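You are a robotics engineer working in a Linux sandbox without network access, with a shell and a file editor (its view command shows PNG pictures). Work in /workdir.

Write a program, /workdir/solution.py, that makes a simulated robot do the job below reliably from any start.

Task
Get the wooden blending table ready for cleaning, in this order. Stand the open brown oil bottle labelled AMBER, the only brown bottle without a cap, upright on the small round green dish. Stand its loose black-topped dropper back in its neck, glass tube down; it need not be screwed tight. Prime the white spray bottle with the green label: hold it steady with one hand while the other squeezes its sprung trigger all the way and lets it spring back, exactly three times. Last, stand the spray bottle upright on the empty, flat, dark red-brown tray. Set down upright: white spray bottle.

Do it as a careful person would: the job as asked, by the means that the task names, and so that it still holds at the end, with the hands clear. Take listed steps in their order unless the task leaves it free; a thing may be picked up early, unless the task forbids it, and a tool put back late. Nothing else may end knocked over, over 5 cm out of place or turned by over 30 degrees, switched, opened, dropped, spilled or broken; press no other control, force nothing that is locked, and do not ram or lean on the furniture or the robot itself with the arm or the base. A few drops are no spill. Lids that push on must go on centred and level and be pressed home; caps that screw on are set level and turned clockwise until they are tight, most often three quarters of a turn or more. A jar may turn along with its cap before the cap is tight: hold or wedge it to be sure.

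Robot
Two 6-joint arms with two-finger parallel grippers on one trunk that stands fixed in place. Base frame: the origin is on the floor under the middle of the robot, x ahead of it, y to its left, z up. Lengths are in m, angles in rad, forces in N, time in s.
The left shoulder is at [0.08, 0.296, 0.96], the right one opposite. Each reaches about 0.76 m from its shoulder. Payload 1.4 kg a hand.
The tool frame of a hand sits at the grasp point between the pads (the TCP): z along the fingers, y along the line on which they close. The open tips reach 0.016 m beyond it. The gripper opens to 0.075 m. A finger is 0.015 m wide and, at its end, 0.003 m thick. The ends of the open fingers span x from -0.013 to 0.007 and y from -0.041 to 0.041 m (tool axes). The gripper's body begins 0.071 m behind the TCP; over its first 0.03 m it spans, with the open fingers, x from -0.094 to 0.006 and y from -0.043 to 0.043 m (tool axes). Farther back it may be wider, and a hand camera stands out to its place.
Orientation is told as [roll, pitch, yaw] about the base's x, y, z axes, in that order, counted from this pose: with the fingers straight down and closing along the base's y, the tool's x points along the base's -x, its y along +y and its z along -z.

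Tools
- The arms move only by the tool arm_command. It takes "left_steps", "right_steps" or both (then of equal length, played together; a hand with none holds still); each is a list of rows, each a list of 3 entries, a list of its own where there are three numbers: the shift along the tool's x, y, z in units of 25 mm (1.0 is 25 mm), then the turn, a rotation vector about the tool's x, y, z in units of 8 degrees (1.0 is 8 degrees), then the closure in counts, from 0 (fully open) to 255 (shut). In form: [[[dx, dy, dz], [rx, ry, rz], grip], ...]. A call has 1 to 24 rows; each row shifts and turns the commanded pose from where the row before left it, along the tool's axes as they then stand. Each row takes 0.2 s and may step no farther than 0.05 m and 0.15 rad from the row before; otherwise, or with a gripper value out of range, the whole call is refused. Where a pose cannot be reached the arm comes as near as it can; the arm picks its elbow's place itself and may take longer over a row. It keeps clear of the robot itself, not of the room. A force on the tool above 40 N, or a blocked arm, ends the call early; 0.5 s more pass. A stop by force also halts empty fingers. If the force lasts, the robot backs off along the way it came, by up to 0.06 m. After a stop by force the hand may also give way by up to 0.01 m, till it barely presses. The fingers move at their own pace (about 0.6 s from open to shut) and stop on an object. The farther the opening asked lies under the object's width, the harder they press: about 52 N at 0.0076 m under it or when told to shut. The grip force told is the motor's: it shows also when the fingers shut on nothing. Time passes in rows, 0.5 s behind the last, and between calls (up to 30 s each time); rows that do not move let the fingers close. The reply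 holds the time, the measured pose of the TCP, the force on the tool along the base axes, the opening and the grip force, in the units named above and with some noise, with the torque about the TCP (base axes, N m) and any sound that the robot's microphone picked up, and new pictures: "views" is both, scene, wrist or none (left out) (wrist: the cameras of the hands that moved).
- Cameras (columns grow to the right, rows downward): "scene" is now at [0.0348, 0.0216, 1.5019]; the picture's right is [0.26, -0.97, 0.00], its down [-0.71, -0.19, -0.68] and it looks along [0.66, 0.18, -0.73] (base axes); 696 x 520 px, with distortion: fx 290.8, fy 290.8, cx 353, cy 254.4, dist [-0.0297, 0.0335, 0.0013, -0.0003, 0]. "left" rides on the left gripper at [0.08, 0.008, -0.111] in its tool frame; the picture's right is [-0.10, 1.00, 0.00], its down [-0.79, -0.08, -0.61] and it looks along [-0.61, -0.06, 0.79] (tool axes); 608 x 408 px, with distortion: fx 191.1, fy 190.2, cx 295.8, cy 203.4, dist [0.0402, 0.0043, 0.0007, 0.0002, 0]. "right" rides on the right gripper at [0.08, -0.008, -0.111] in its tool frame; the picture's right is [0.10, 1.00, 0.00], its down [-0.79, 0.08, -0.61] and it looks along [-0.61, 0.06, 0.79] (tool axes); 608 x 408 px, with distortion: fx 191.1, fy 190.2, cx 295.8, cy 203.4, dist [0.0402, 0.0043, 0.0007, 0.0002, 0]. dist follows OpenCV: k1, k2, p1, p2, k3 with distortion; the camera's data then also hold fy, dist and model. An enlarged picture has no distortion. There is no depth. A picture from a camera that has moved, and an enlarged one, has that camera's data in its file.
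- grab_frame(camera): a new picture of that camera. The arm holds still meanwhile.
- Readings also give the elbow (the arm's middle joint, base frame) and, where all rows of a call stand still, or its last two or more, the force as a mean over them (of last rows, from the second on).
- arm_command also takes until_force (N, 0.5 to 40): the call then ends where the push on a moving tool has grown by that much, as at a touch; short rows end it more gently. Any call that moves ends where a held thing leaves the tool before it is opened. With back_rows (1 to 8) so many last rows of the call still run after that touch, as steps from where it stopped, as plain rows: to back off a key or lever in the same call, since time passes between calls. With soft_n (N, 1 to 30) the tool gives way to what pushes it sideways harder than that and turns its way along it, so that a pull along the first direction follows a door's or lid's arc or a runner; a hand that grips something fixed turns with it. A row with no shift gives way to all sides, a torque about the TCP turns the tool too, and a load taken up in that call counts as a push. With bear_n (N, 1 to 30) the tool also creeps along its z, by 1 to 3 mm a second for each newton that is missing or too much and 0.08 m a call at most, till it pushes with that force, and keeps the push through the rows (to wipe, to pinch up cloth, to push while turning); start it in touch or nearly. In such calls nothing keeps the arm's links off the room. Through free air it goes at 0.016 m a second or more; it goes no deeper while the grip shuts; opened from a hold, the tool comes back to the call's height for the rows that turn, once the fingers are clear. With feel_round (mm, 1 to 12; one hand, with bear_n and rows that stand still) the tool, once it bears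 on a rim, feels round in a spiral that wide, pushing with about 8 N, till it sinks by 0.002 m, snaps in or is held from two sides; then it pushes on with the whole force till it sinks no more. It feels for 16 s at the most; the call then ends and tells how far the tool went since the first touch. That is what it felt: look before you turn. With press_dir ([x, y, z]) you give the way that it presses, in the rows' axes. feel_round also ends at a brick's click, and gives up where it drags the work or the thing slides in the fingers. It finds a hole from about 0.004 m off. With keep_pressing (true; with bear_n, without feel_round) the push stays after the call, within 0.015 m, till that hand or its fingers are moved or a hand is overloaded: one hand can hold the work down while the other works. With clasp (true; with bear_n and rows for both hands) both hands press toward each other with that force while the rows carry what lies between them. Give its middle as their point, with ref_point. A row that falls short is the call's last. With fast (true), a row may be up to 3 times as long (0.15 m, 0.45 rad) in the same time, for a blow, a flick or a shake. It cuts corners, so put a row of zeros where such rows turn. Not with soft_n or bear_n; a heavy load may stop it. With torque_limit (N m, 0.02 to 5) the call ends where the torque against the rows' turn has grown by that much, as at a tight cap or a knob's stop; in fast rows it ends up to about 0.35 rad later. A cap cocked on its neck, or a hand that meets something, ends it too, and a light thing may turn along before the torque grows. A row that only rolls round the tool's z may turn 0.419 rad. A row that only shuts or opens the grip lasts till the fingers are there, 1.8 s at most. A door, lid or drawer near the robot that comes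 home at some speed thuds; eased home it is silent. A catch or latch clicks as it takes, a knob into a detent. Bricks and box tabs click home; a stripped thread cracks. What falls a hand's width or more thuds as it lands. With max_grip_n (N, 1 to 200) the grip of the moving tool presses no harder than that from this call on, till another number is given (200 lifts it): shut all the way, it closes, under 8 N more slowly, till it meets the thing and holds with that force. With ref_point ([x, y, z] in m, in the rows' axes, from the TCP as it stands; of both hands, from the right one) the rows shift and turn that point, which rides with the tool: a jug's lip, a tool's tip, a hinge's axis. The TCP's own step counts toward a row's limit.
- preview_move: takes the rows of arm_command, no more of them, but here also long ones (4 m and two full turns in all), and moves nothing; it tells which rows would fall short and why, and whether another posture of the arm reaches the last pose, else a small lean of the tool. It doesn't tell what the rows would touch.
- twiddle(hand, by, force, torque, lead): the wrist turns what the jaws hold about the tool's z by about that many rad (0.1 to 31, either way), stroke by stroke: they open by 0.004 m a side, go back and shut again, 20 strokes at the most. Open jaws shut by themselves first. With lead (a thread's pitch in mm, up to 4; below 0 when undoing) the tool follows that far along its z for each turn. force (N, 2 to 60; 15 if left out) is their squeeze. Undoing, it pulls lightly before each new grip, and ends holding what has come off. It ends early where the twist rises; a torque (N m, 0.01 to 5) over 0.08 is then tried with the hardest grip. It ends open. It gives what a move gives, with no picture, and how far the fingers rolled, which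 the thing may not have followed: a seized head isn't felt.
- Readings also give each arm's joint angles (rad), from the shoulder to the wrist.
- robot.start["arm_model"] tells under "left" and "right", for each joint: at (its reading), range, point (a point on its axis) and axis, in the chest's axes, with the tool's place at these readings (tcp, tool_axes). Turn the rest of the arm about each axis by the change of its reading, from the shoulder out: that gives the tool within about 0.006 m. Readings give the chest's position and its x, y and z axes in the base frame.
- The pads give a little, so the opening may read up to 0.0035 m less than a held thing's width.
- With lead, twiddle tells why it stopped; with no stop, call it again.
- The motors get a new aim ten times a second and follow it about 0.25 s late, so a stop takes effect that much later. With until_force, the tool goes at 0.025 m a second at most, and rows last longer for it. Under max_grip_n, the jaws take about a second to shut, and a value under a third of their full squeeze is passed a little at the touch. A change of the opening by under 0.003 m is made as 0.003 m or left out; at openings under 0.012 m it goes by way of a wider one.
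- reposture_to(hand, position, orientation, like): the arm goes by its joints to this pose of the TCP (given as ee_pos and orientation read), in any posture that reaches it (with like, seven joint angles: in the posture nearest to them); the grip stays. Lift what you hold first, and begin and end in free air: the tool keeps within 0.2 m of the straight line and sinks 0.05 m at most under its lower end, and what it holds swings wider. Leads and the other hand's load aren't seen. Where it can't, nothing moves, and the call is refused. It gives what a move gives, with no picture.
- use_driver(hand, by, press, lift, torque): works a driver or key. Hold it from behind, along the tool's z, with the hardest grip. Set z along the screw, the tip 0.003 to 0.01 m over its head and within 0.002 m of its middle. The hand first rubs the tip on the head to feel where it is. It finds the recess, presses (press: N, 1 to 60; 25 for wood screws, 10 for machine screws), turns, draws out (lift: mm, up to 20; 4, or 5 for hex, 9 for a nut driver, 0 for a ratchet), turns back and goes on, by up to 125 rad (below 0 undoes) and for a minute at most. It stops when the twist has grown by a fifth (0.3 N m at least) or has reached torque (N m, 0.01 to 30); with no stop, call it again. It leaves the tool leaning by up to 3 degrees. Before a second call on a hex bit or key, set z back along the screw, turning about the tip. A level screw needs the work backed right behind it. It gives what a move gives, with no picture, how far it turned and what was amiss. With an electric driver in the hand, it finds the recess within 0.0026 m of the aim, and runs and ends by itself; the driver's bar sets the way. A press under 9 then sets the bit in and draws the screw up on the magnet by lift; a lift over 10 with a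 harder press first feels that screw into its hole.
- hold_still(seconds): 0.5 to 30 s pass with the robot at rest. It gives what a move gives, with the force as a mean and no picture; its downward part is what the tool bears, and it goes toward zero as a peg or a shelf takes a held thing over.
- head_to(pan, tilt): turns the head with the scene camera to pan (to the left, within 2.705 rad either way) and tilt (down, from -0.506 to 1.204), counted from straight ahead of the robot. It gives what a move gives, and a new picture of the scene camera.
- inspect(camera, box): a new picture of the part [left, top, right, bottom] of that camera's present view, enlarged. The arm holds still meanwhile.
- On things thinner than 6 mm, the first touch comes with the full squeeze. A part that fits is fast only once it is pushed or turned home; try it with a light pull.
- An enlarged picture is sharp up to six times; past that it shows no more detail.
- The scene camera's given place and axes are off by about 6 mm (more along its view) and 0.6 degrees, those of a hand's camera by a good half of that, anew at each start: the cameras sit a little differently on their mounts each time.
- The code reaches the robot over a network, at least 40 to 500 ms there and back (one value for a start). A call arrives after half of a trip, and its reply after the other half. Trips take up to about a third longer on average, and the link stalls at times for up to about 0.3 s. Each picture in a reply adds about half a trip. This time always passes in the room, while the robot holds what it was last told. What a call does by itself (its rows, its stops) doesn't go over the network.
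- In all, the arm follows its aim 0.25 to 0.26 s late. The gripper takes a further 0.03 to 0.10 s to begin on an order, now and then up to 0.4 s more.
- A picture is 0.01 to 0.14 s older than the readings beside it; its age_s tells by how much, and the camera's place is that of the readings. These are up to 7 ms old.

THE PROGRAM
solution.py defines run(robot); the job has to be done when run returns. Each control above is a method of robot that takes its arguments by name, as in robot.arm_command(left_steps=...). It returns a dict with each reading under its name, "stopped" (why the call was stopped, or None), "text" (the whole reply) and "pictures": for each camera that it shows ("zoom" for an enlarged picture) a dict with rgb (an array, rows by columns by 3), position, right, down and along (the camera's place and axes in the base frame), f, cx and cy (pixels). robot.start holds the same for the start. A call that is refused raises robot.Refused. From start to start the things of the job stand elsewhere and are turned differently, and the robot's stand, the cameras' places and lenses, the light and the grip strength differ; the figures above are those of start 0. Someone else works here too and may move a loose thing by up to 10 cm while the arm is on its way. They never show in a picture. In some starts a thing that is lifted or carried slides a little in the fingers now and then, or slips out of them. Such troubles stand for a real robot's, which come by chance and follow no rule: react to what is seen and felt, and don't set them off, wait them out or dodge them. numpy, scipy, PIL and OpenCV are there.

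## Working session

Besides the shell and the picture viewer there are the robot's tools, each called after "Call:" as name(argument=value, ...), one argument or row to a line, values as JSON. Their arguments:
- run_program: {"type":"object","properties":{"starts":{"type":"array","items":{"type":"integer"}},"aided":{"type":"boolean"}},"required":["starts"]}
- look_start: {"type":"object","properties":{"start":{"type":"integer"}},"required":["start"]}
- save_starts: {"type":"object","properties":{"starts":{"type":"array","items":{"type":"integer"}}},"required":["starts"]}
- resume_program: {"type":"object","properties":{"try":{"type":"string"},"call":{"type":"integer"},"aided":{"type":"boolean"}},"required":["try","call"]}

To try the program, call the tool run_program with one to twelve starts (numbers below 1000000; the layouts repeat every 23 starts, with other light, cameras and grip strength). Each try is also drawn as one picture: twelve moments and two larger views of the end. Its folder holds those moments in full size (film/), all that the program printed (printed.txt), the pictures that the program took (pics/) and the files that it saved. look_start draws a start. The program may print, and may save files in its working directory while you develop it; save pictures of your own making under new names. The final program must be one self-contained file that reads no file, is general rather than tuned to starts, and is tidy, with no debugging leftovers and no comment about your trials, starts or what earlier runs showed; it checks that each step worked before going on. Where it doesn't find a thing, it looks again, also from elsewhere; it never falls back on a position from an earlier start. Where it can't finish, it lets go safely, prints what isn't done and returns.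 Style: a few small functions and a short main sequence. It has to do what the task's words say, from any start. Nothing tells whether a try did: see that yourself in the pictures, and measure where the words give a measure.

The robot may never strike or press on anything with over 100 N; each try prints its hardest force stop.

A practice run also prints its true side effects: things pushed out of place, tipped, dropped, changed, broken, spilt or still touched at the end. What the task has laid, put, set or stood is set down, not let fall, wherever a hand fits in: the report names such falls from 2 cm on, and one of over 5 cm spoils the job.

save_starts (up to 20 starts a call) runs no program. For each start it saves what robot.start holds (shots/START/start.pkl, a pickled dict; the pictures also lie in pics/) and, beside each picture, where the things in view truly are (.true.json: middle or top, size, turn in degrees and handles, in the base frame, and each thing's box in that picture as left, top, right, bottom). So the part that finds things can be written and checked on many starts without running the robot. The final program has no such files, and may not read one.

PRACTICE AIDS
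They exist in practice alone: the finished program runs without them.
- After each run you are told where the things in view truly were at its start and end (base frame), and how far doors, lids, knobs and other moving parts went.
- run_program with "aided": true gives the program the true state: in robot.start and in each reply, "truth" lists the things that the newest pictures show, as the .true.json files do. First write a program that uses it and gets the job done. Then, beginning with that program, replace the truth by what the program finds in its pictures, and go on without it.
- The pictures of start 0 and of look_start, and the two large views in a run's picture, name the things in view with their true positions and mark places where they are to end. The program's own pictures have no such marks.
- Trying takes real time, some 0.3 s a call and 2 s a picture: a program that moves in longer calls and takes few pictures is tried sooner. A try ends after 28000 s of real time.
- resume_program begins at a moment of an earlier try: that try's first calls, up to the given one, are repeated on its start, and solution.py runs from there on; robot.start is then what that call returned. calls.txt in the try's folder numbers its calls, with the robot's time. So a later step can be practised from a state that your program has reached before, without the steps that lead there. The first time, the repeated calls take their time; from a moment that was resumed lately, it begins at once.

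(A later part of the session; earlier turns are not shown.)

```bash
cd /workdir && cat src/10_head* src/50_arm* src/60_plan*
```

```text
"""Oil bottle onto the dish, dropper into its neck, spray bottle primed and stood on the tray."""
from collections import namedtuple

import cv2
import numpy as np
from scipy.optimize import least_squares
from scipy.spatial.transform import Rotation, Slerp

TABLE = 0.93
UP = np.array([0.0, 0.0, 1.0])
DEG = np.pi / 180


class Setback(Exception):
    """A step did not go as planned."""


# ---------------------------------------------------------------- poses

Pose = namedtuple("Pose", "p R")
FINGERS_DOWN = np.diag([-1.0, 1.0, -1.0])
FINGERS_AHEAD = np.array([[0.0, 0.0, 1.0], [0.0, 1.0, 0.0], [-1.0, 0.0, 0.0]])


def rot(vector):
    return Rotation.from_rotvec(vector).as_matrix()


def rotvec(matrix):
    return Rotation.from_matrix(matrix).as_rotvec()


def unit(v):
    return v / np.linalg.norm(v, axis=-1, keepdims=True)


def level(heading):
    return np.array([np.cos(heading), np.sin(heading), 0.0])


def bearing(v):
    return np.arctan2(v[1], v[0])


def aim(heading, pitch):
    """Tool axes with the fingers pointing along heading, pitch below the horizontal."""
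    return rot(UP * heading) @ rot([0, pitch, 0]) @ FINGERS_AHEAD


def shifted(pose, by):
    return Pose(pose.p + by, pose.R)


def within(frame, pose):
    """The pose as seen from frame."""
    return Pose((pose.p - frame.p) @ frame.R, frame.R.T @ pose.R)


def riding(frame, local):
    """The pose of what lies at local within frame."""
    return Pose(frame.p + frame.R @ local.p, frame.R @ local.R)


def apart(a, b):
    """The distance of two poses as seen from above."""
    return np.linalg.norm((a.p - b.p)[:2])


def lean(pose):
    return np.arccos(pose.R[2, 2].clip(-1, 1))


def paced(way, step):
    """Poses along a way of poses, at most step apart, that start and end gently."""
    turns = Rotation.from_matrix([pose.R for pose in way])
    points = np.array([pose.p for pose in way])
    lengths = np.maximum(np.linalg.norm(np.diff(points, axis=0), axis=1), 0.3 * (turns[1:] * turns[:-1].inv()).magnitude())
    marks = np.r_[0, np.cumsum(lengths + 1e-9)]
    t = np.linspace(0, 1, int(np.ceil(1.5 * marks[-1] / step)) + 1)[1:]
    at = marks[-1] * (t * t * (3 - 2 * t)).clip(0, 1)
    return list(map(Pose, np.stack([np.interp(at, marks, x) for x in points.T], 1), Slerp(marks, turns)(at).as_matrix()))


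# ---------------------------------------------------------------- the arms
# A stance is a level-handed pose of the TCP: x, y, z, heading, pitch.

OPEN, SHUT = 0.075, 255
PIVOT = np.array([0, 0, 0.22])  # from where a hand's unread tilt begins to its TCP
FINGER_TIP = np.array([(6, 0, 16), (6, 3, 16), (-9, 0, 16), (-15, 0, 0), (-22, 0, -10), (6, 0, -10), (6, 7.5, -10)]) / 1000
FINGER_ROOT = np.array([(-22, 0, -10), (6, 7.5, -10), (6, 0, -10), (-56, 0, -43), (-80, 0, -58), (6, 23.5, -48),
                        (6, 23.5, -70), (-60, 23.5, -70)]) / 1000
PALM = lattice([-94, -44, 6], [-43, 0, 43], [-71, -98])
WRIST = np.array([(-44, 0, -115, 30), (-44, 0, -160, 38), (-105, 0, -166, 38), (82, 0, -119, 17), (45, 0, -120, 8),
                  (12, 0, -121, 8)]) / 1000


def finger_parts(opening, outward=1):
    """The convex parts of both fingers; the root of the inner one is shorter."""
    parts = [(FINGER_TIP, 1), (FINGER_ROOT, 1), (FINGER_TIP, -1), (np.maximum(FINGER_ROOT, [-1, -1, -0.062]), -1)]
    return [(part + [0, opening / 2, 0]) * [1, side * outward, 1] for part, side in parts]


def hand_parts(opening):
    return finger_parts(opening) + [PALM]


def hand_balls(opening=OPEN):
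    """The hand as balls (x, y, z, radius) in the tool frame."""
    points = np.unique(np.vstack(hand_parts(opening)), axis=0)
    return np.vstack([np.c_[points, np.full(len(points), 0.004)], WRIST])


def pose_at(stance):
    stance = np.asarray(stance)
    return Pose(stance[..., :3], rot(stance[..., 3:4] * UP) @ rot(stance[..., 4:5] * [0, 1, 0]) @ FINGERS_AHEAD)


def stance_of(pose):
    heading = bearing(np.cross(pose.R[:, 1], UP))
    return np.r_[pose.p, heading, np.arctan2(-pose.R[2, 2], pose.R[:, 2] @ level(heading))]


def linkage(base, poses):
    """For many poses: whether the arm reaches them, its strain, and balls along its links."""
    x, y, z = np.moveaxis(poses.R, -1, 0)
    wrist = poses.p - 0.1663 * z - 0.044 * x - base
    out = unit(wrist * [1, 1, 0])
    side = np.cross(UP, out)
    bend, pitch = np.arcsin((z * side).sum(1).clip(-1, 1)), np.arctan2(-z[:, 2], (z * out).sum(1))
    roll, radius = np.arctan2((x * side).sum(1), (y * side).sum(1)), (wrist * out).sum(1)
    far, high = radius - 0.02 - 0.074 * np.cos(pitch), wrist[:, 2] + 0.074 * np.sin(pitch)
    span = np.hypot(far, high)
    upper = np.arctan2(high, far) + np.arccos(((0.264 ** 2 + span ** 2 - 0.2522 ** 2) / (0.528 * span)).clip(-1, 1))
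    elbow_far, elbow_high = 0.264 * np.cos(upper), 0.264 * np.sin(upper)
    flex = pitch + np.arctan2(high - elbow_high, far - elbow_far) - 0.24
    reached = ((span < 0.508) & (span > 0.17) & (radius > 0.07) & (out[:, 0] > 0.1) & (upper < 2.7)
               & (np.abs(flex) < 1.42) & (np.abs(bend) < 1.2) & (np.abs(roll) < 1.95))
    elbow, joint = (base + (0.02 + f)[:, None] * out + h[:, None] * UP for f, h in ((elbow_far, elbow_high), (far, high)))
    links = [elbow + t * (joint - elbow) for t in np.linspace(0, 1, 5)] + [(elbow + base) / 2]
    balls = np.dstack([np.stack(links, 1), np.full((len(span), len(links)), 0.05)])
    return reached, bend ** 2 + 0.5 * ramp(span, 0.47, 0.51), balls


class Arm:
    """One arm. Its pose is the reading, corrected by what the cameras last showed."""

    def __init__(self, robot, side):
        self.robot, self.side = robot, side
        outward = 1 if side == "left" else -1
        self.base = np.array([0.06, 0.3 * outward, 0.96])
        self.home = np.r_[self.base + 0.2 * level(30 * DEG * outward) + 0.19 * UP, 30 * DEG * outward, 40 * DEG]
        self.reply, self.grip, self.grasp, self.holding = robot.start, 0, None, 0.0
        self.turn, self.shift, self.shifts = np.eye(3), np.zeros(3), []
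        self.command = self.reading

    @property
    def reading(self):
        turn = Rotation.from_euler("xyz", self.reply[self.side + "_orientation"]).as_matrix()
        return Pose(np.array(self.reply[self.side + "_ee_pos"]), turn @ FINGERS_DOWN)

    @property
    def pose(self):
        p, R = self.reading
        return Pose(p + self.shift + R @ (self.turn @ PIVOT - PIVOT), R @ self.turn)

    @property
    def lead(self):
        """How far the command lies ahead of the tool; it grows with the load on the soft joints."""
        return within(self.reading, self.command)

    @property
    def width(self):
        return self.reply[self.side + "_width"]

    @property
    def balls(self):
        """The hand and the links as balls, where they are now."""
        own, pose = hand_balls(self.width), self.pose
        return np.vstack([np.c_[place(pose, own[:, :3]), own[:, 3]], linkage(self.base + self.shift, Pose(pose.p[None], pose.R[None]))[2][0]])

    def send(self, rows, **options):
        self.reply = self.robot.arm_command(**{self.side + "_steps": rows}, **options)
        astray = self.grip < SHUT and np.linalg.norm(rotvec(self.lead.R)) > 4 * DEG
        if astray or self.reply["stopped"]:  # the command was cut short
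            self.command = self.reading
        if self.width < self.holding or "left the tool" in (self.reply["stopped"] or ""):
            self.holding = 0.0
            raise Setback(f"the {self.side} hand has lost its hold")
        if self.reply["stopped"]:
            raise Setback(f"the {self.side} arm was stopped: {self.reply['stopped']}")

    def follow(self, way, step):
        poses = [self.pose] + paced([self.pose] + way, step)
        for first in range(0, len(poses) - 1, 24):
            rows = []
            for last, pose in zip(poses[first:], poses[first + 1:first + 25]):
                shift, turn, axes = pose.p - last.p, pose.R @ last.R.T, self.command.R
                rows.append([(shift @ axes / 0.025).tolist(), (rotvec(turn) @ axes / (8 * DEG)).tolist(), self.grip])
                self.command = Pose(self.command.p + shift, turn @ axes)
            self.send(rows)

    def move(self, goal, step=0.015, near=None):
        """Go straight to goal; with near, correct till the hand rests that near it or something is in its way."""
        self.follow([goal], step)
        for _ in range(4 if near else 0):
            miss = goal.p - self.pose.p
            if np.linalg.norm(miss) < near:
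                return
            self.follow([goal], step)
            if np.linalg.norm(miss) > 0.008 and np.linalg.norm(goal.p - self.pose.p) > 0.75 * np.linalg.norm(miss):
                return self.follow([shifted(self.pose, -miss)], step)

    def ease(self, goal, lead):
        """Go toward goal while the command falls back to the given lead, so that a support takes the load over."""
        rest = riding(self.reading, lead)
        self.move(Pose(goal.p + rest.p - self.command.p, rest.R @ self.command.R.T @ goal.R), step=0.008)

    def jaws(self, opening, force=30):
        """Open or shut the fingers, and tell whether something clicked."""
        self.grip, self.holding = int(round(SHUT * (1 - opening / OPEN))), 0.0
        self.send([[[0, 0, 0], [0, 0, 0], self.grip]], max_grip_n=force)
        return "click" in (self.reply.get("heard") or "")


# ---------------------------------------------------------------- planning
# An obstacle is an upright rounded block: x, y, yaw, half length, half width, rounding, bottom, top.

BLOCKS = {  # ahead of the middle, half length, half width, rounding, bottom, top
    "bottle": [(0, 0, 0, 0.022, 0, 0.093)],
    "dropper": [(0, 0, 0, 0.018, 0, 0.112)],
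    "dish": [(0, 0, 0, 0.03, -0.1, -0.005)],
    "tray": [(0, 0.065, 0.045, 0, -0.1, -0.005)],
    "spray": [(0, 0.022, 0, 0.03, 0, 0.14), (0, 0, 0, 0.026, 0.14, 0.2), (0.01, 0.038, 0, 0.014, 0.2, 0.27)],
}
LOADS = {  # the carried thing as balls
    "bottle": np.array([(0, 0, z, 22) for z in (25, 65)]) / 1000,
    "dropper": np.array([(0, 0, z, 8) for z in (8, 35, 70)]) / 1000,
    "spray": np.array([(x, 0, z, 30) for x in (-22, 22) for z in (32, 70, 110)] + [(x, 0, 245, 25) for x in (-20, 38)]) / 1000,
}

# height on the thing, distance short of its axis, pitch, heading from the thing's x, jaw opening, width when
# held, force, stand-off behind and above, how much the planner dislikes it, and offset along the thing's x.
Grasp = namedtuple("Grasp", "height short pitch heading opening width force back up cost ahead", defaults=[0])
AROUND = np.arange(0, 360, 10) * DEG
BODY = [Grasp(0.065, 0.012, 20 * DEG, h, OPEN, 0.058, 45, 0.095, 0.05, 0) for h in (0, np.pi)]
GRASPS = {
    "bottle": [Grasp(0.056, 0, p * DEG, h, OPEN, 0.043, 20, 0.075, 0.05, (35 - p) / 50)
               for p in (20, 25, 30, 35) for h in AROUND],
    "dropper": [Grasp(0.076, 0, p * DEG, h, OPEN, 0.027, 20, 0.05, 0.08, (45 - p) / 50)
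                for p in (25, 30, 35, 40, 45) for h in AROUND],
    "spray": BODY + [Grasp(0.188, 0.004, 0, h * DEG, 0.056, 0.029, 45, 0.085, 0, 0.3 + 0.7 * (abs(h) > 80))
                     for h in (*range(-90, 91, 15), 180)],
}
LIFT = {"bottle": 0.028, "dropper": 0.112, "spray": 0.044}
HOLDS = [BODY[0]._replace(short=0.015), BODY[1]._replace(short=0.024, cost=0.2)]  # the second keeps clear of the trigger
PINCHES = [Grasp(0.204, 0.003, 10 * DEG, h, OPEN, 0.0505, 60, 0.07, 0, 0, 0.013) for h in (-np.pi / 2, np.pi / 2)]
TIGHT, ROOMY = 0.014, 0.04
Carry = namedtuple("Carry", "arm kind grasp goal")


def yaw_of(pose):
    return bearing(pose.R[:, 0])


def blocks_of(kind, pose):
    yaw = yaw_of(pose)
    return [(*(pose.p + ahead * level(yaw))[:2], yaw, *size, pose.p[2] + low, pose.p[2] + high)
            for ahead, *size, low, high in BLOCKS[kind]]


def gaps(balls, blocks):
    """The distance from each ball to the nearest block."""
    x, y, z, radius = np.moveaxis(balls, -1, 0)
    least = np.ones_like(x)
    for bx, by, yaw, long, wide, rounding, low, high in blocks:
        c, s = np.cos(yaw), np.sin(yaw)
        along, across = np.abs((x - bx) * c + (y - by) * s) - long, np.abs((y - by) * c - (x - bx) * s) - wide
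        beside, above = np.hypot(along.clip(0), across.clip(0)) - rounding, np.maximum(low - z, z - high)
        least = np.minimum(least, np.hypot(beside.clip(0), above.clip(0)) + np.maximum(beside, above).clip(None, 0))
    return least - radius


def room(arm, stances, blocks, load=None):
    """For each stance, the clearance of arm and load (-1 out of reach) and the arm's strain."""
    poses = pose_at(stances.reshape(-1, 5))
    reached, strain, links = linkage(arm.base + arm.shift, poses)
    own = hand_balls() if load is None else np.vstack([hand_balls(0.05), load])
    hand = np.dstack([poses.p[reached, None] + own[:, :3] @ poses.R[reached].transpose(0, 2, 1),
                      np.tile(own[:, 3], (reached.sum(), 1))])
    floor = (hand[..., 2] - hand[..., 3]).min(1) - TABLE + 0.02
    clear = np.full(len(reached), -1.0)
    clear[reached] = np.minimum(gaps(np.hstack([hand, links[reached]]), blocks).min(1), floor)
    return clear.reshape(stances.shape[:-1]), strain.reshape(stances.shape[:-1])


def sweep(arm, a, b, shares):
    """Stances from a to b, swinging about the arm's base."""
    def polar(s):
        d = s[..., :2] - arm.base[:2]
        yaw = np.arctan2(d[..., 1], d[..., 0])
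        bend = (s[..., 3] - yaw + np.pi) % (2 * np.pi) - np.pi
        return np.stack([yaw, np.hypot(d[..., 0], d[..., 1]), s[..., 2], bend, s[..., 4]], -1)[..., None, :]

    yaw, far, z, bend, pitch = np.moveaxis(polar(a) + shares[:, None] * (polar(b) - polar(a)), -1, 0)
    return np.stack([arm.base[0] + far * np.cos(yaw), arm.base[1] + far * np.sin(yaw), z, yaw + bend, pitch], -1)


def route(arm, a, b, blocks, load=None):
    """The clearance and the stances of a roomy, short way from a to b; a load stays level and at its height."""
    direct = room(arm, sweep(arm, a, b, np.linspace(0.05, 1, 40)), blocks, load)[0].min()
    if direct > ROOMY:
        return direct, [a, b]
    shares, luck = np.linspace(0, 1, 20), np.random.default_rng(0)
    scatter = np.linspace(0, 1.4, 250)[:, None] * ([0.09, 0.09, 0.07, 0.35, 0.15] if load is None else [0.08, 0.08, 0, 0.3, 0])
    vias = sweep(arm, a, b, np.array([0.5])) + luck.normal(size=scatter.shape) * scatter
    ways = np.hstack([sweep(arm, a, vias, shares), sweep(arm, vias, b, shares)])
    clear = room(arm, ways[:, 2:], blocks, load)[0]
    strides = np.linalg.norm(np.diff(ways[:, 1:], axis=1) * [1, 1, 1, 0.2, 0.2], axis=2)
    costs = (strides * (1 + 40 * np.exp(-clear.clip(-0.03) / 0.015))).sum(1) + 300 * (TIGHT - clear.min(1)).clip(0)
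    return clear[costs.argmin()].min(), [a, vias[costs.argmin()], b]


def grasp_stance(grasp, pose):
    heading = yaw_of(pose) + grasp.heading
    return np.r_[place(pose, np.array([grasp.ahead, 0, grasp.height])) - grasp.short * level(heading), heading, grasp.pitch]


def stand_off(grasp, stance):
    """Where the hand waits and looks before it closes in, and where it goes after letting go."""
    heading = stance[..., 3:4]
    return stance + np.concatenate([-grasp.back * np.cos(heading), -grasp.back * np.sin(heading),
                                    0 * heading + grasp.up, 0 * heading, 0 * heading], -1)


def raised(stance, by):
    return stance + np.multiply.outer(by, [0, 0, 1, 0, 0])


def load_of(kind, grasp):
    hand = pose_at(grasp_stance(grasp, standing([0, 0])))
    return np.c_[(LOADS[kind][:, :3] + TABLE * UP - hand.p) @ hand.R, LOADS[kind][:, 3]]


def merit(arm, grasp, stances, blocks, lifts=0.0):
    """How good it is to grasp or let go at each stance: roomy and unstrained; -inf where it can't be done."""
    off = stand_off(grasp, stances)
    clear, strain = room(arm, np.stack([stances, off, (stances + off) / 2, raised(stances, lifts)], -2), blocks)
    clear = clear.min(-1)
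    return np.where(clear > TIGHT, 60 * clear.clip(None, ROOMY) - strain.max(-1), -np.inf)


def put_merits(arm, kind, grasp, goals, blocks):
    """How good each goal is for a thing held with this grasp."""
    feet, headings = np.array([g.p for g in goals]), np.array([yaw_of(g) for g in goals]) + grasp.heading
    ahead = np.c_[np.cos(headings), np.sin(headings), 0 * headings]
    puts = np.c_[feet + grasp.height * UP - grasp.short * ahead, headings, 0 * headings + grasp.pitch]
    merits = merit(arm, grasp, puts, blocks, LIFT[kind] + TABLE - feet[:, 2])
    if kind == "dropper":  # the head and the hand have to see the tube from different sides
        merits -= 4 * ramp(np.abs(np.cross(ahead, unit(feet * [1, 1, 0]))[:, 2]), 0.65, 0.2)
    return merits


def hover(kind, grasp, pose):
    """The stance in which the thing is carried over this pose."""
    return raised(grasp_stance(grasp, pose), LIFT[kind] + TABLE - pose.p[2])


def plan_carry(arms, kind, pose, goals, costs, blocks, target):
    """The best arm, grasp and goal to carry a thing with, or None. target: the blocks of what it goes onto."""
    options, around = [], blocks + target
    for arm in arms:
        for grasp in GRASPS[kind]:
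            pick = grasp_stance(grasp, pose)
            if np.cos(pick[3] - bearing(pick[:3] - arm.base)) > 0.2:
                first = merit(arm, grasp, pick, around, LIFT[kind]) - grasp.cost
                total = first + put_merits(arm, kind, grasp, goals, blocks) - costs if first > -np.inf else np.array([first])
                options += [(total[k], arm, grasp, goals[k]) for k in np.argsort(-total)[:3] if total[k] > -np.inf]
    for _, arm, grasp, goal in sorted(options, key=lambda option: -option[0])[:12]:
        ways = [(arm.home, stand_off(grasp, grasp_stance(grasp, pose)), around + blocks_of(kind, pose)),
                (hover(kind, grasp, pose), hover(kind, grasp, goal), blocks, load_of(kind, grasp)),
                (stand_off(grasp, grasp_stance(grasp, goal)), arm.home, around + blocks_of(kind, goal))]
        if all(route(arm, *way)[0] > TIGHT for way in ways):
            return Carry(arm, kind, grasp, goal)
    return None


def priming_merits(arms, poses, blocks):
    """For each pose of the spray bottle, the merit of the best way to prime it, and that way."""
    def merits_of(arm, grasp):
        return merit(arm, grasp, np.array([grasp_stance(grasp, pose) for pose in poses]), blocks) - grasp.cost

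    ways = [(holder, hold, squeezer, pinch) for holder, squeezer in (arms, arms[::-1]) for hold in HOLDS for pinch in PINCHES
            if np.sin(hold.heading - pinch.heading) * squeezer.base[1] > 0]
    merits = [merits_of(*way[:2]) + merits_of(*way[2:]) for way in ways]
    return np.max(merits, 0), [ways[k] for k in np.argmax(merits, 0)]
```

```bash
cd /workdir && cat src/65_bench* src/70_moves*
```

```text
# ---------------------------------------------------------------- cameras and what they have shown

WOOD = (190, 135, 86)
BALL = turned((700, -700), (1000, 0), (700, 700))[::4]
FOUND = {"spray": 0.5, "dropper": 0.5, "bottle": 0.42, "dish": 0.6, "tray": 0.55}  # the least quality of a fit
HIDDEN_BY = {"spray": [], "dropper": ["spray"], "bottle": ["spray", "dropper"], "dish": ["spray", "bottle"], "tray": ["spray"]}


class Camera:
    """The scene camera, or the camera of an arm, whose pose it corrects."""

    def __init__(self, robot, arms, arm=None):
        self.robot, self.arms, self.arm = robot, arms, arm
        self.name = arm.side if arm else "scene"
        self.woods, self.offset = [], np.zeros(3)
        if arm:
            self.find_mount(View(robot.start["pictures"][self.name]))

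    def find_mount(self, view):
        """Measure by the open fingers in its picture how far the camera sits from its told place."""
        hand = seen = self.arm.reading
        sight = Sight(view, np.array((wood_colour(view) or [WOOD])[0]), [place(hand, PALM)])
        fingers = [("steel", part) for part in finger_parts(self.arm.width, np.sign(self.arm.base[1]))]
        for _ in range(2):
            seen, quality = fit([sight], fingers, hand, spread_of(0.006, 0.006), seen)
        if quality > 0.35:
            self.offset = (hand.p - seen.p) @ hand.R

    def look(self, picture=None):
        """Take a picture and square it with the room."""
        self.picture = picture or self.robot.grab_frame(camera=self.name)["pictures"][self.name]
        told = View(self.picture)
        self.woods += wood_colour(told)
        hands = [place(self.arm.reading, part - self.offset) for part in hand_parts(self.arm.width)] if self.arm else []
        self.turn = squaring(told, uncovered(told, hands))
        if self.arm:
            self.arm.turn = self.arm.reading.R.T @ self.turn @ self.arm.reading.R
        return self.sight(self.picture)

    def view(self, picture):
        if not self.arm:
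            return View(picture, self.turn)
        mount = picture["position"] - place(self.arm.reading, -self.offset)
        return View(picture, self.turn, self.arm.pose.p + self.turn @ mount - picture["position"])

    def sight(self, picture, covers=()):
        own = [place(arm.pose, part) for arm in self.arms for part in hand_parts(arm.width)]
        if not self.arm:
            own += [ball[:3] + ball[3] * BALL for arm in self.arms for ball in arm.balls if ball[3] > 0.01]
        return Sight(self.view(picture), np.median(self.woods or [WOOD], 0), own + list(covers))

    def zoom(self, points, margin, covers=()):
        """An enlarged sight of these points and a margin round them."""
        view = self.view(self.picture)
        pixels = view.pixels(np.vstack([points + margin * side * axis for axis in view.axes[:2] for side in (1, -1)]))
        low, high = pixels.min(0).clip(0, view.size), pixels.max(0).clip(0, view.size)
        half = max(((high - low) / view.size).max(), 1 / 6) * view.size / 2
        middle = ((low + high) / 2).clip(half, view.size - half)
        box = [int(v) for v in np.r_[middle - half, middle + half]]
        return self.sight(self.robot.inspect(camera=self.name, box=box)["pictures"]["zoom"], covers)


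def cloud_of(kind, pose):
    return place(pose, np.vstack([cloud for _, cloud in SHAPES[kind]]))


def spread_of(across, up, tilt=0.001, yaw=0.001):
    return np.array([across, across, up, tilt, tilt, yaw])


def locate(sight, kind, guess, reach, up=0.0003, yaws=(0,)):
    """Pose and quality of an upright thing near guess: within reach on the level, about up in height, at these turns."""
    shape = SHAPES[kind]
    ray = unit(place(guess, middle_of(shape)) - sight.view.position)
    depths = np.linspace(-reach, reach, 7) if up > 0.001 else [0]
    starts = [slide(sight, shape, Pose(guess.p + d * ray, rot(UP * yaw) @ guess.R), reach) for yaw in yaws for d in depths]
    found = []
    for _, start in sorted(starts, key=lambda s: -s[0])[:4]:
        spread = spread_of(reach, up, yaw=0.2 if kind in YAWS and up < 0.001 else 0.001)
        pose, quality = fit([sight], shape, Pose(guess.p, start.R), spread, start)
        found.append((pose, (quality + slide(sight, shape, pose, 0.002)[0]) / 2))
    return max(found, key=lambda f: f[1] + 0.3 * shown(sight, kind, f[0]))


def shown(sight, kind, pose):
    """The share of a thing that nothing known hides in this sight."""
    return sight.shows(sight.view.pixels(cloud_of(kind, pose))).mean()


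class Bench:
    """The robot, and what it knows of the table and of the job."""

    def __init__(self, robot):
        self.robot = robot
        self.arms = [Arm(robot, side) for side in ("left", "right")]
        self.scene = Camera(robot, self.arms)
        self.cameras = {arm: Camera(robot, self.arms, arm) for arm in self.arms}
        self.things, self.seen, self.clutter, self.edge, self.load = {}, set(), [], 0.0, None
        self.placed, self.seated, self.strokes, self.clearings, self.tried = {}, False, 0, 0, []

    def blocks(self, *without):
        return self.clutter + [b for kind, pose in self.things.items() if kind not in without for b in blocks_of(kind, pose)]

    def close_up(self, camera, kind, pose, margin):
        """An enlarged sight of a thing, without what is carried, stands on it or, for the head, before it."""
        def hides(where):
            return apart(where, pose) < 0.04 or camera is self.scene and np.hypot(*where.p[:2]) < np.hypot(*pose.p[:2])

        before = [(other, where) for other, where in self.things.items() if other in HIDDEN_BY[kind] and hides(where)]
        before += [(self.load.kind, self.load.pose)] if self.load else []
        return camera.zoom(cloud_of(kind, pose), margin, [place(where, part) for other, where in before for _, part in SHAPES[other]])

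    def find(self, camera, sight, kind):
        """Look for a thing, first where it was; it is forgotten if that place is in view and empty."""
        last, hidden = self.things.pop(kind, None), False
        if last:
            close = self.close_up(camera, kind, last, 0.03)
            pose, quality = locate(close, kind, last, 0.02)
            hidden = shown(close, kind, last) < 0.5
            if quality > (0.35 if apart(pose, last) < 0.012 else 0.6) and (kind != "spray" or quality > 0.55):
                self.things[kind] = pose
                return True
        for guess in map(standing, candidates(sight, kind) + ([last.p] if last else [])):
            close = self.close_up(camera, kind, guess, 0.04)
            pose, quality = locate(close, kind, guess, 0.035, yaws=YAWS.get(kind, [0]))
            if quality > FOUND[kind] and not (kind == "bottle" and capped(close, pose)):
                self.things[kind] = pose
                return True
        if hidden:
            self.things[kind] = last
        return False

    def survey(self, kinds=tuple(HIDDEN_BY)):
        sight = self.scene.look(self.robot.head_to(pan=0.05, tilt=0.8)["pictures"]["scene"])
        self.seen = self.seen - set(kinds) | {kind for kind in kinds if self.find(self.scene, sight, kind)}
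        if len(kinds) > 1:
            self.edge = front_edge(sight)
            self.clutter = clutter(sight, self.edge, self.things)


# ---------------------------------------------------------------- handling

SEAT = {"dish": 0.004, "bottle": 0.020, "tray": 0.004}  # from a target's foot up to the foot of what it bears
CAGE = 0.036  # an opening that leaves the dropper's collar loose between the pads


def legs(bench, arm, goal, without=(), load=None):
    """The stances on the way to goal, round the things and the other arm; with a load, in short legs."""
    others = [(x, y, 0, 0, 0, r, z - r, z + r) for other in bench.arms if other is not arm for x, y, z, r in other.balls[::2]]
    here, blocks = stance_of(arm.pose), bench.blocks(*without) + others
    clear, stances = route(arm, here, goal, blocks, load)
    if clear < min(0.002, room(arm, here, blocks, load)[0] - 0.002):
        raise Setback(f"the {arm.side} arm has no clear way")
    for a, b in zip(stances, stances[1:]):
        way = sweep(arm, a, b, np.linspace(0.05, 1, 20))
        yield from np.array_split(way, 1 if load is None else 1 + int(np.linalg.norm((way[-1] - way[0]) * [12, 12, 0, 3.5, 0])))


def travel(bench, arm, goal):
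    for leg in legs(bench, arm, goal):
        arm.follow(list(map(pose_at, leg)), 0.04)


def leave_start(arm):
    arm.follow([pose_at([0.22, arm.pose.p[1], 1.12, 0, 50 * DEG]), pose_at(arm.home)], 0.04)


def confirm(bench, kind):
    """Check with the scene camera, unless the arms hide it, that a thing still stands where it stood."""
    known = bench.things[kind]
    close = bench.close_up(bench.scene, kind, known, 0.03)
    if kind in bench.seen and shown(close, kind, known) > 0.5:
        seen, quality = locate(close, kind, known, 0.012)
        if quality < 0.3 or apart(seen, known) > 0.008:
            raise Setback(f"the {kind} has been moved")


def sight_in(bench, arm, kind, reach):
    """Correct the arm's pose by where its camera shows a thing of the table."""
    camera, known = bench.cameras[arm], bench.things[kind]
    camera.look()
    seen, quality = locate(bench.close_up(camera, kind, known, reach), kind, known, reach, up=0.015)
    if quality < 0.25 or np.linalg.norm(seen.p - known.p) > reach + 0.012:
        raise Setback(f"the {kind} is not in front of the hand")
    arm.shift = arm.shift + known.p - seen.p


def close_in(bench, arm, kind, grasp, stance):
    """Bring the open fingers to a stance at a thing, looking twice; the tall spray bottle is best seen from afar."""
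    arm.jaws(grasp.opening)
    travel(bench, arm, stand_off(grasp, stance))
    arm.grasp = grasp
    confirm(bench, kind)
    sight_in(bench, arm, kind, 0.032)
    arm.move(pose_at(stand_off(grasp, stance)), near=0.004)
    if kind != "spray":
        arm.move(pose_at(stance), near=0.003)
    sight_in(bench, arm, kind, 0.012)
    arm.shifts.append(arm.shift)
    arm.move(pose_at(stance), near=0.002)
    if np.linalg.norm(arm.pose.p - stance[:3]) > 0.009:
        raise Setback(f"the {arm.side} hand did not get to the {kind}")


def take_hold(bench, arm, kind, grasp):
    close_in(bench, arm, kind, grasp, grasp_stance(grasp, bench.things[kind]))
    arm.jaws(0, grasp.force)
    if abs(arm.width - grasp.width) > 0.007:
        raise Setback(f"the fingers did not get the {kind}")
    arm.holding = arm.width - 0.004 if kind == "spray" else 0.005


def let_go(bench, arm):
    """Open the fingers, draw back the way they came, and go home."""
    if arm.grasp:
        arm.jaws(arm.grasp.opening)
        arm.move(pose_at(stand_off(arm.grasp, stance_of(arm.pose))))
    arm.grasp = bench.load = None
    travel(bench, arm, arm.home)
    arm.shift = np.median(arm.shifts or [np.zeros(3)], 0)


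class Load:
    """A thing in a hand."""

    def __init__(self, bench, arm, kind, grasp):
        self.bench, self.arm, self.kind, self.grasp = bench, arm, kind, grasp
        self.source, bench.load = bench.things.pop(kind), self
        self.local, self.unloaded, self.range_error = within(arm.pose, self.source), arm.lead, 0.0
        seen = kind == "spray" and self.seen_by_head(0.01)
        if seen:
            self.range_error = (seen.p[2] - self.source.p[2]) / self.ray[2]

    @property
    def pose(self):
        return riding(self.arm.pose, self.local)

    @property
    def ray(self):
        return unit(place(self.pose, middle_of(SHAPES[self.kind])) - self.bench.scene.picture["position"])

    @property
    def sunk(self):
        """How far the thing hangs under the height at which it is carried."""
        return TABLE + LIFT[self.kind] - self.pose.p[2]

    def hand_for(self, goal):
        return riding(goal, within(self.pose, self.arm.pose))

    def move(self, goal, **options):
        self.arm.move(self.hand_for(goal), **options)

    def lift(self):
        """Take the weight up little by little, so that the thing stays upright, then raise it."""
        start = self.pose
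        for _ in range(15):
            if self.pose.p[2] < start.p[2] + 0.006:
                self.move(shifted(start, 0.012 * UP))
        self.move(Pose(np.r_[start.p[:2], TABLE + LIFT[self.kind]], start.R), near=0.004)

    def carry_over(self, goal, target):
        """Carry the thing over goal, and see before each leg whether it has slid down in the fingers."""
        for leg in legs(self.bench, self.arm, hover(self.kind, self.grasp, goal), [target], load_of(self.kind, self.grasp)):
            self.sight(None, 0.03)
            if self.sunk > 0.012:
                self.lift()
            leg[:, 2] = self.arm.pose.p[2] + self.sunk
            self.arm.follow(list(map(pose_at, leg)), 0.02)

    def sight_by_hand(self, target, reach):
        """Measure where the bottle or dropper sits in the fingers and where it is over its target."""
        bench, camera, shape = self.bench, self.bench.cameras[self.arm], SHAPES[self.kind]
        if target:
            sight_in(bench, self.arm, target, reach)
        else:
            camera.look()
        close = camera.zoom(cloud_of(self.kind, self.pose), 0.02)
        spread = spread_of(0.004, 0.008, 0.03)
        pose = fit([close], shape, self.pose, spread, slide(close, shape, self.pose, 0.018)[1])[0]
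        if target == "bottle":
            tube = place(pose, np.outer([-0.02, 0.06], UP))
            lines = [(sight, tube_line(sight, pose, 0.008)) for sight in (camera.zoom(tube, 0.015), bench.scene.zoom(tube, 0.015))]
            pose = fit([close], shape, self.pose, spread, pose, lines)[0]
        self.local = within(self.arm.pose, pose)

    def seen_by_head(self, reach):
        """The pose of the spray bottle in the scene picture, its distance judged by its size; None if it is unclear."""
        close = self.bench.scene.zoom(cloud_of("spray", self.pose), reach + 0.01)
        seen = locate(close, "spray", self.pose, reach)[0]
        for _ in range(2):
            seen, quality = fit([close], SHAPES["spray"], self.pose, spread_of(0.03, 0.03, 0.03, 0.2), seen)
        return shifted(seen, -self.range_error * self.ray) if quality > 0.55 else None

    def sight_by_head(self, reach):
        """Measure where the spray bottle is and how it hangs in the fingers."""
        self.bench.cameras[self.arm].look()
        seen, grasped = self.seen_by_head(reach), self.grasp.height * UP
        if seen:
            self.arm.shift = self.arm.shift + (place(seen, grasped) - place(self.pose, grasped)) * [1, 1, 0]
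            self.local = within(self.arm.pose, seen)

    def sight(self, target, reach):
        if self.kind == "spray":
            self.sight_by_head(reach)
        else:
            self.sight_by_hand(target, reach)

    def align(self, goal, target, above, near):
        """Bring the thing to stand square over goal."""
        for reach in (0.03, 0.01, 0.01, 0.01):
            self.sight(target, reach)
            if reach < 0.03 and apart(self.pose, goal) < near:
                return
            self.move(shifted(goal, above * UP), near=0.0012)

    def lower(self, goal):
        """Go down till something bears the thing."""
        self.move(shifted(goal, 0.006 * UP), step=0.008, near=0.004)
        self.arm.ease(self.hand_for(shifted(goal, -0.005 * UP)), self.unloaded)
        rest = self.pose
        self.local = within(self.arm.pose, Pose(np.r_[rest.p[:2], goal.p[2]], rest.R))
        if rest.p[2] > goal.p[2] + (0.014 if self.kind == "spray" else 0.008):
            raise Setback(f"the {self.kind} came to rest too high")

    def thread(self, goal):
        """Lead the dropper's tube down the neck till the collar is at the rim."""
        for height in (0.073, 0.066, 0.06, 0.052, 0.035, 0.02):
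            self.move(shifted(goal, height * UP), step=0.008)
            if self.pose.p[2] > goal.p[2] + height + 0.007:
                raise Setback("the tube missed the neck")
        self.move(shifted(goal, 0.0095 * UP), step=0.008, near=0.001)

    def set_down(self, goal, target):
        """Carry the thing over goal and lower it there; the fingers stay shut."""
        self.carry_over(goal, target)
        if target:
            confirm(self.bench, target)
        if target == "bottle":
            self.align(goal, target, 0.08, 0.0012)
            self.thread(goal)
        else:
            self.align(goal, target, 0.018, 0.003 if target else 0.008)
            self.lower(goal)
        if target == "tray":
            self.sight(target, 0.015)
            if apart(self.pose, goal) > 0.011 or lean(self.pose) > 5 * DEG:
                raise Setback("the spray bottle is not in the middle of the tray")
        self.bench.things[self.kind], self.bench.load = goal, None


def collar_down(bench, arm):
    """Whether the hand's camera shows the dropper upright, with its collar down over the neck."""
    sight_in(bench, arm, "bottle", 0.006)
    seat = shifted(bench.things["bottle"], SEAT["bottle"] * UP)
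    close = bench.cameras[arm].zoom(cloud_of("dropper", seat), 0.02)
    pose, quality = fit([close], SHAPES["dropper"], seat, spread_of(0.002, 0.002, 0.03))
    return quality > 0.6 and lean(pose) < 5 * DEG and pose.p[2] < seat.p[2] + 0.005


def settle(bench, arm, stance):
    """Leave the collar loose on the rim and nudge it from both sides till it sinks over the neck."""
    arm.jaws(CAGE)
    middle, ahead = pose_at(raised(stance, 0.004)), level(stance[3])
    for _ in range(8):
        bench.seated = collar_down(bench, arm)
        if bench.seated:
            return
        for along, aside in ((-3, -8), (3, -8), (3, 8), (-3, 8), (0, 0)):
            arm.move(shifted(middle, (along * ahead + aside * middle.R[:, 1]) / 1000), step=0.006, near=0.002)
```

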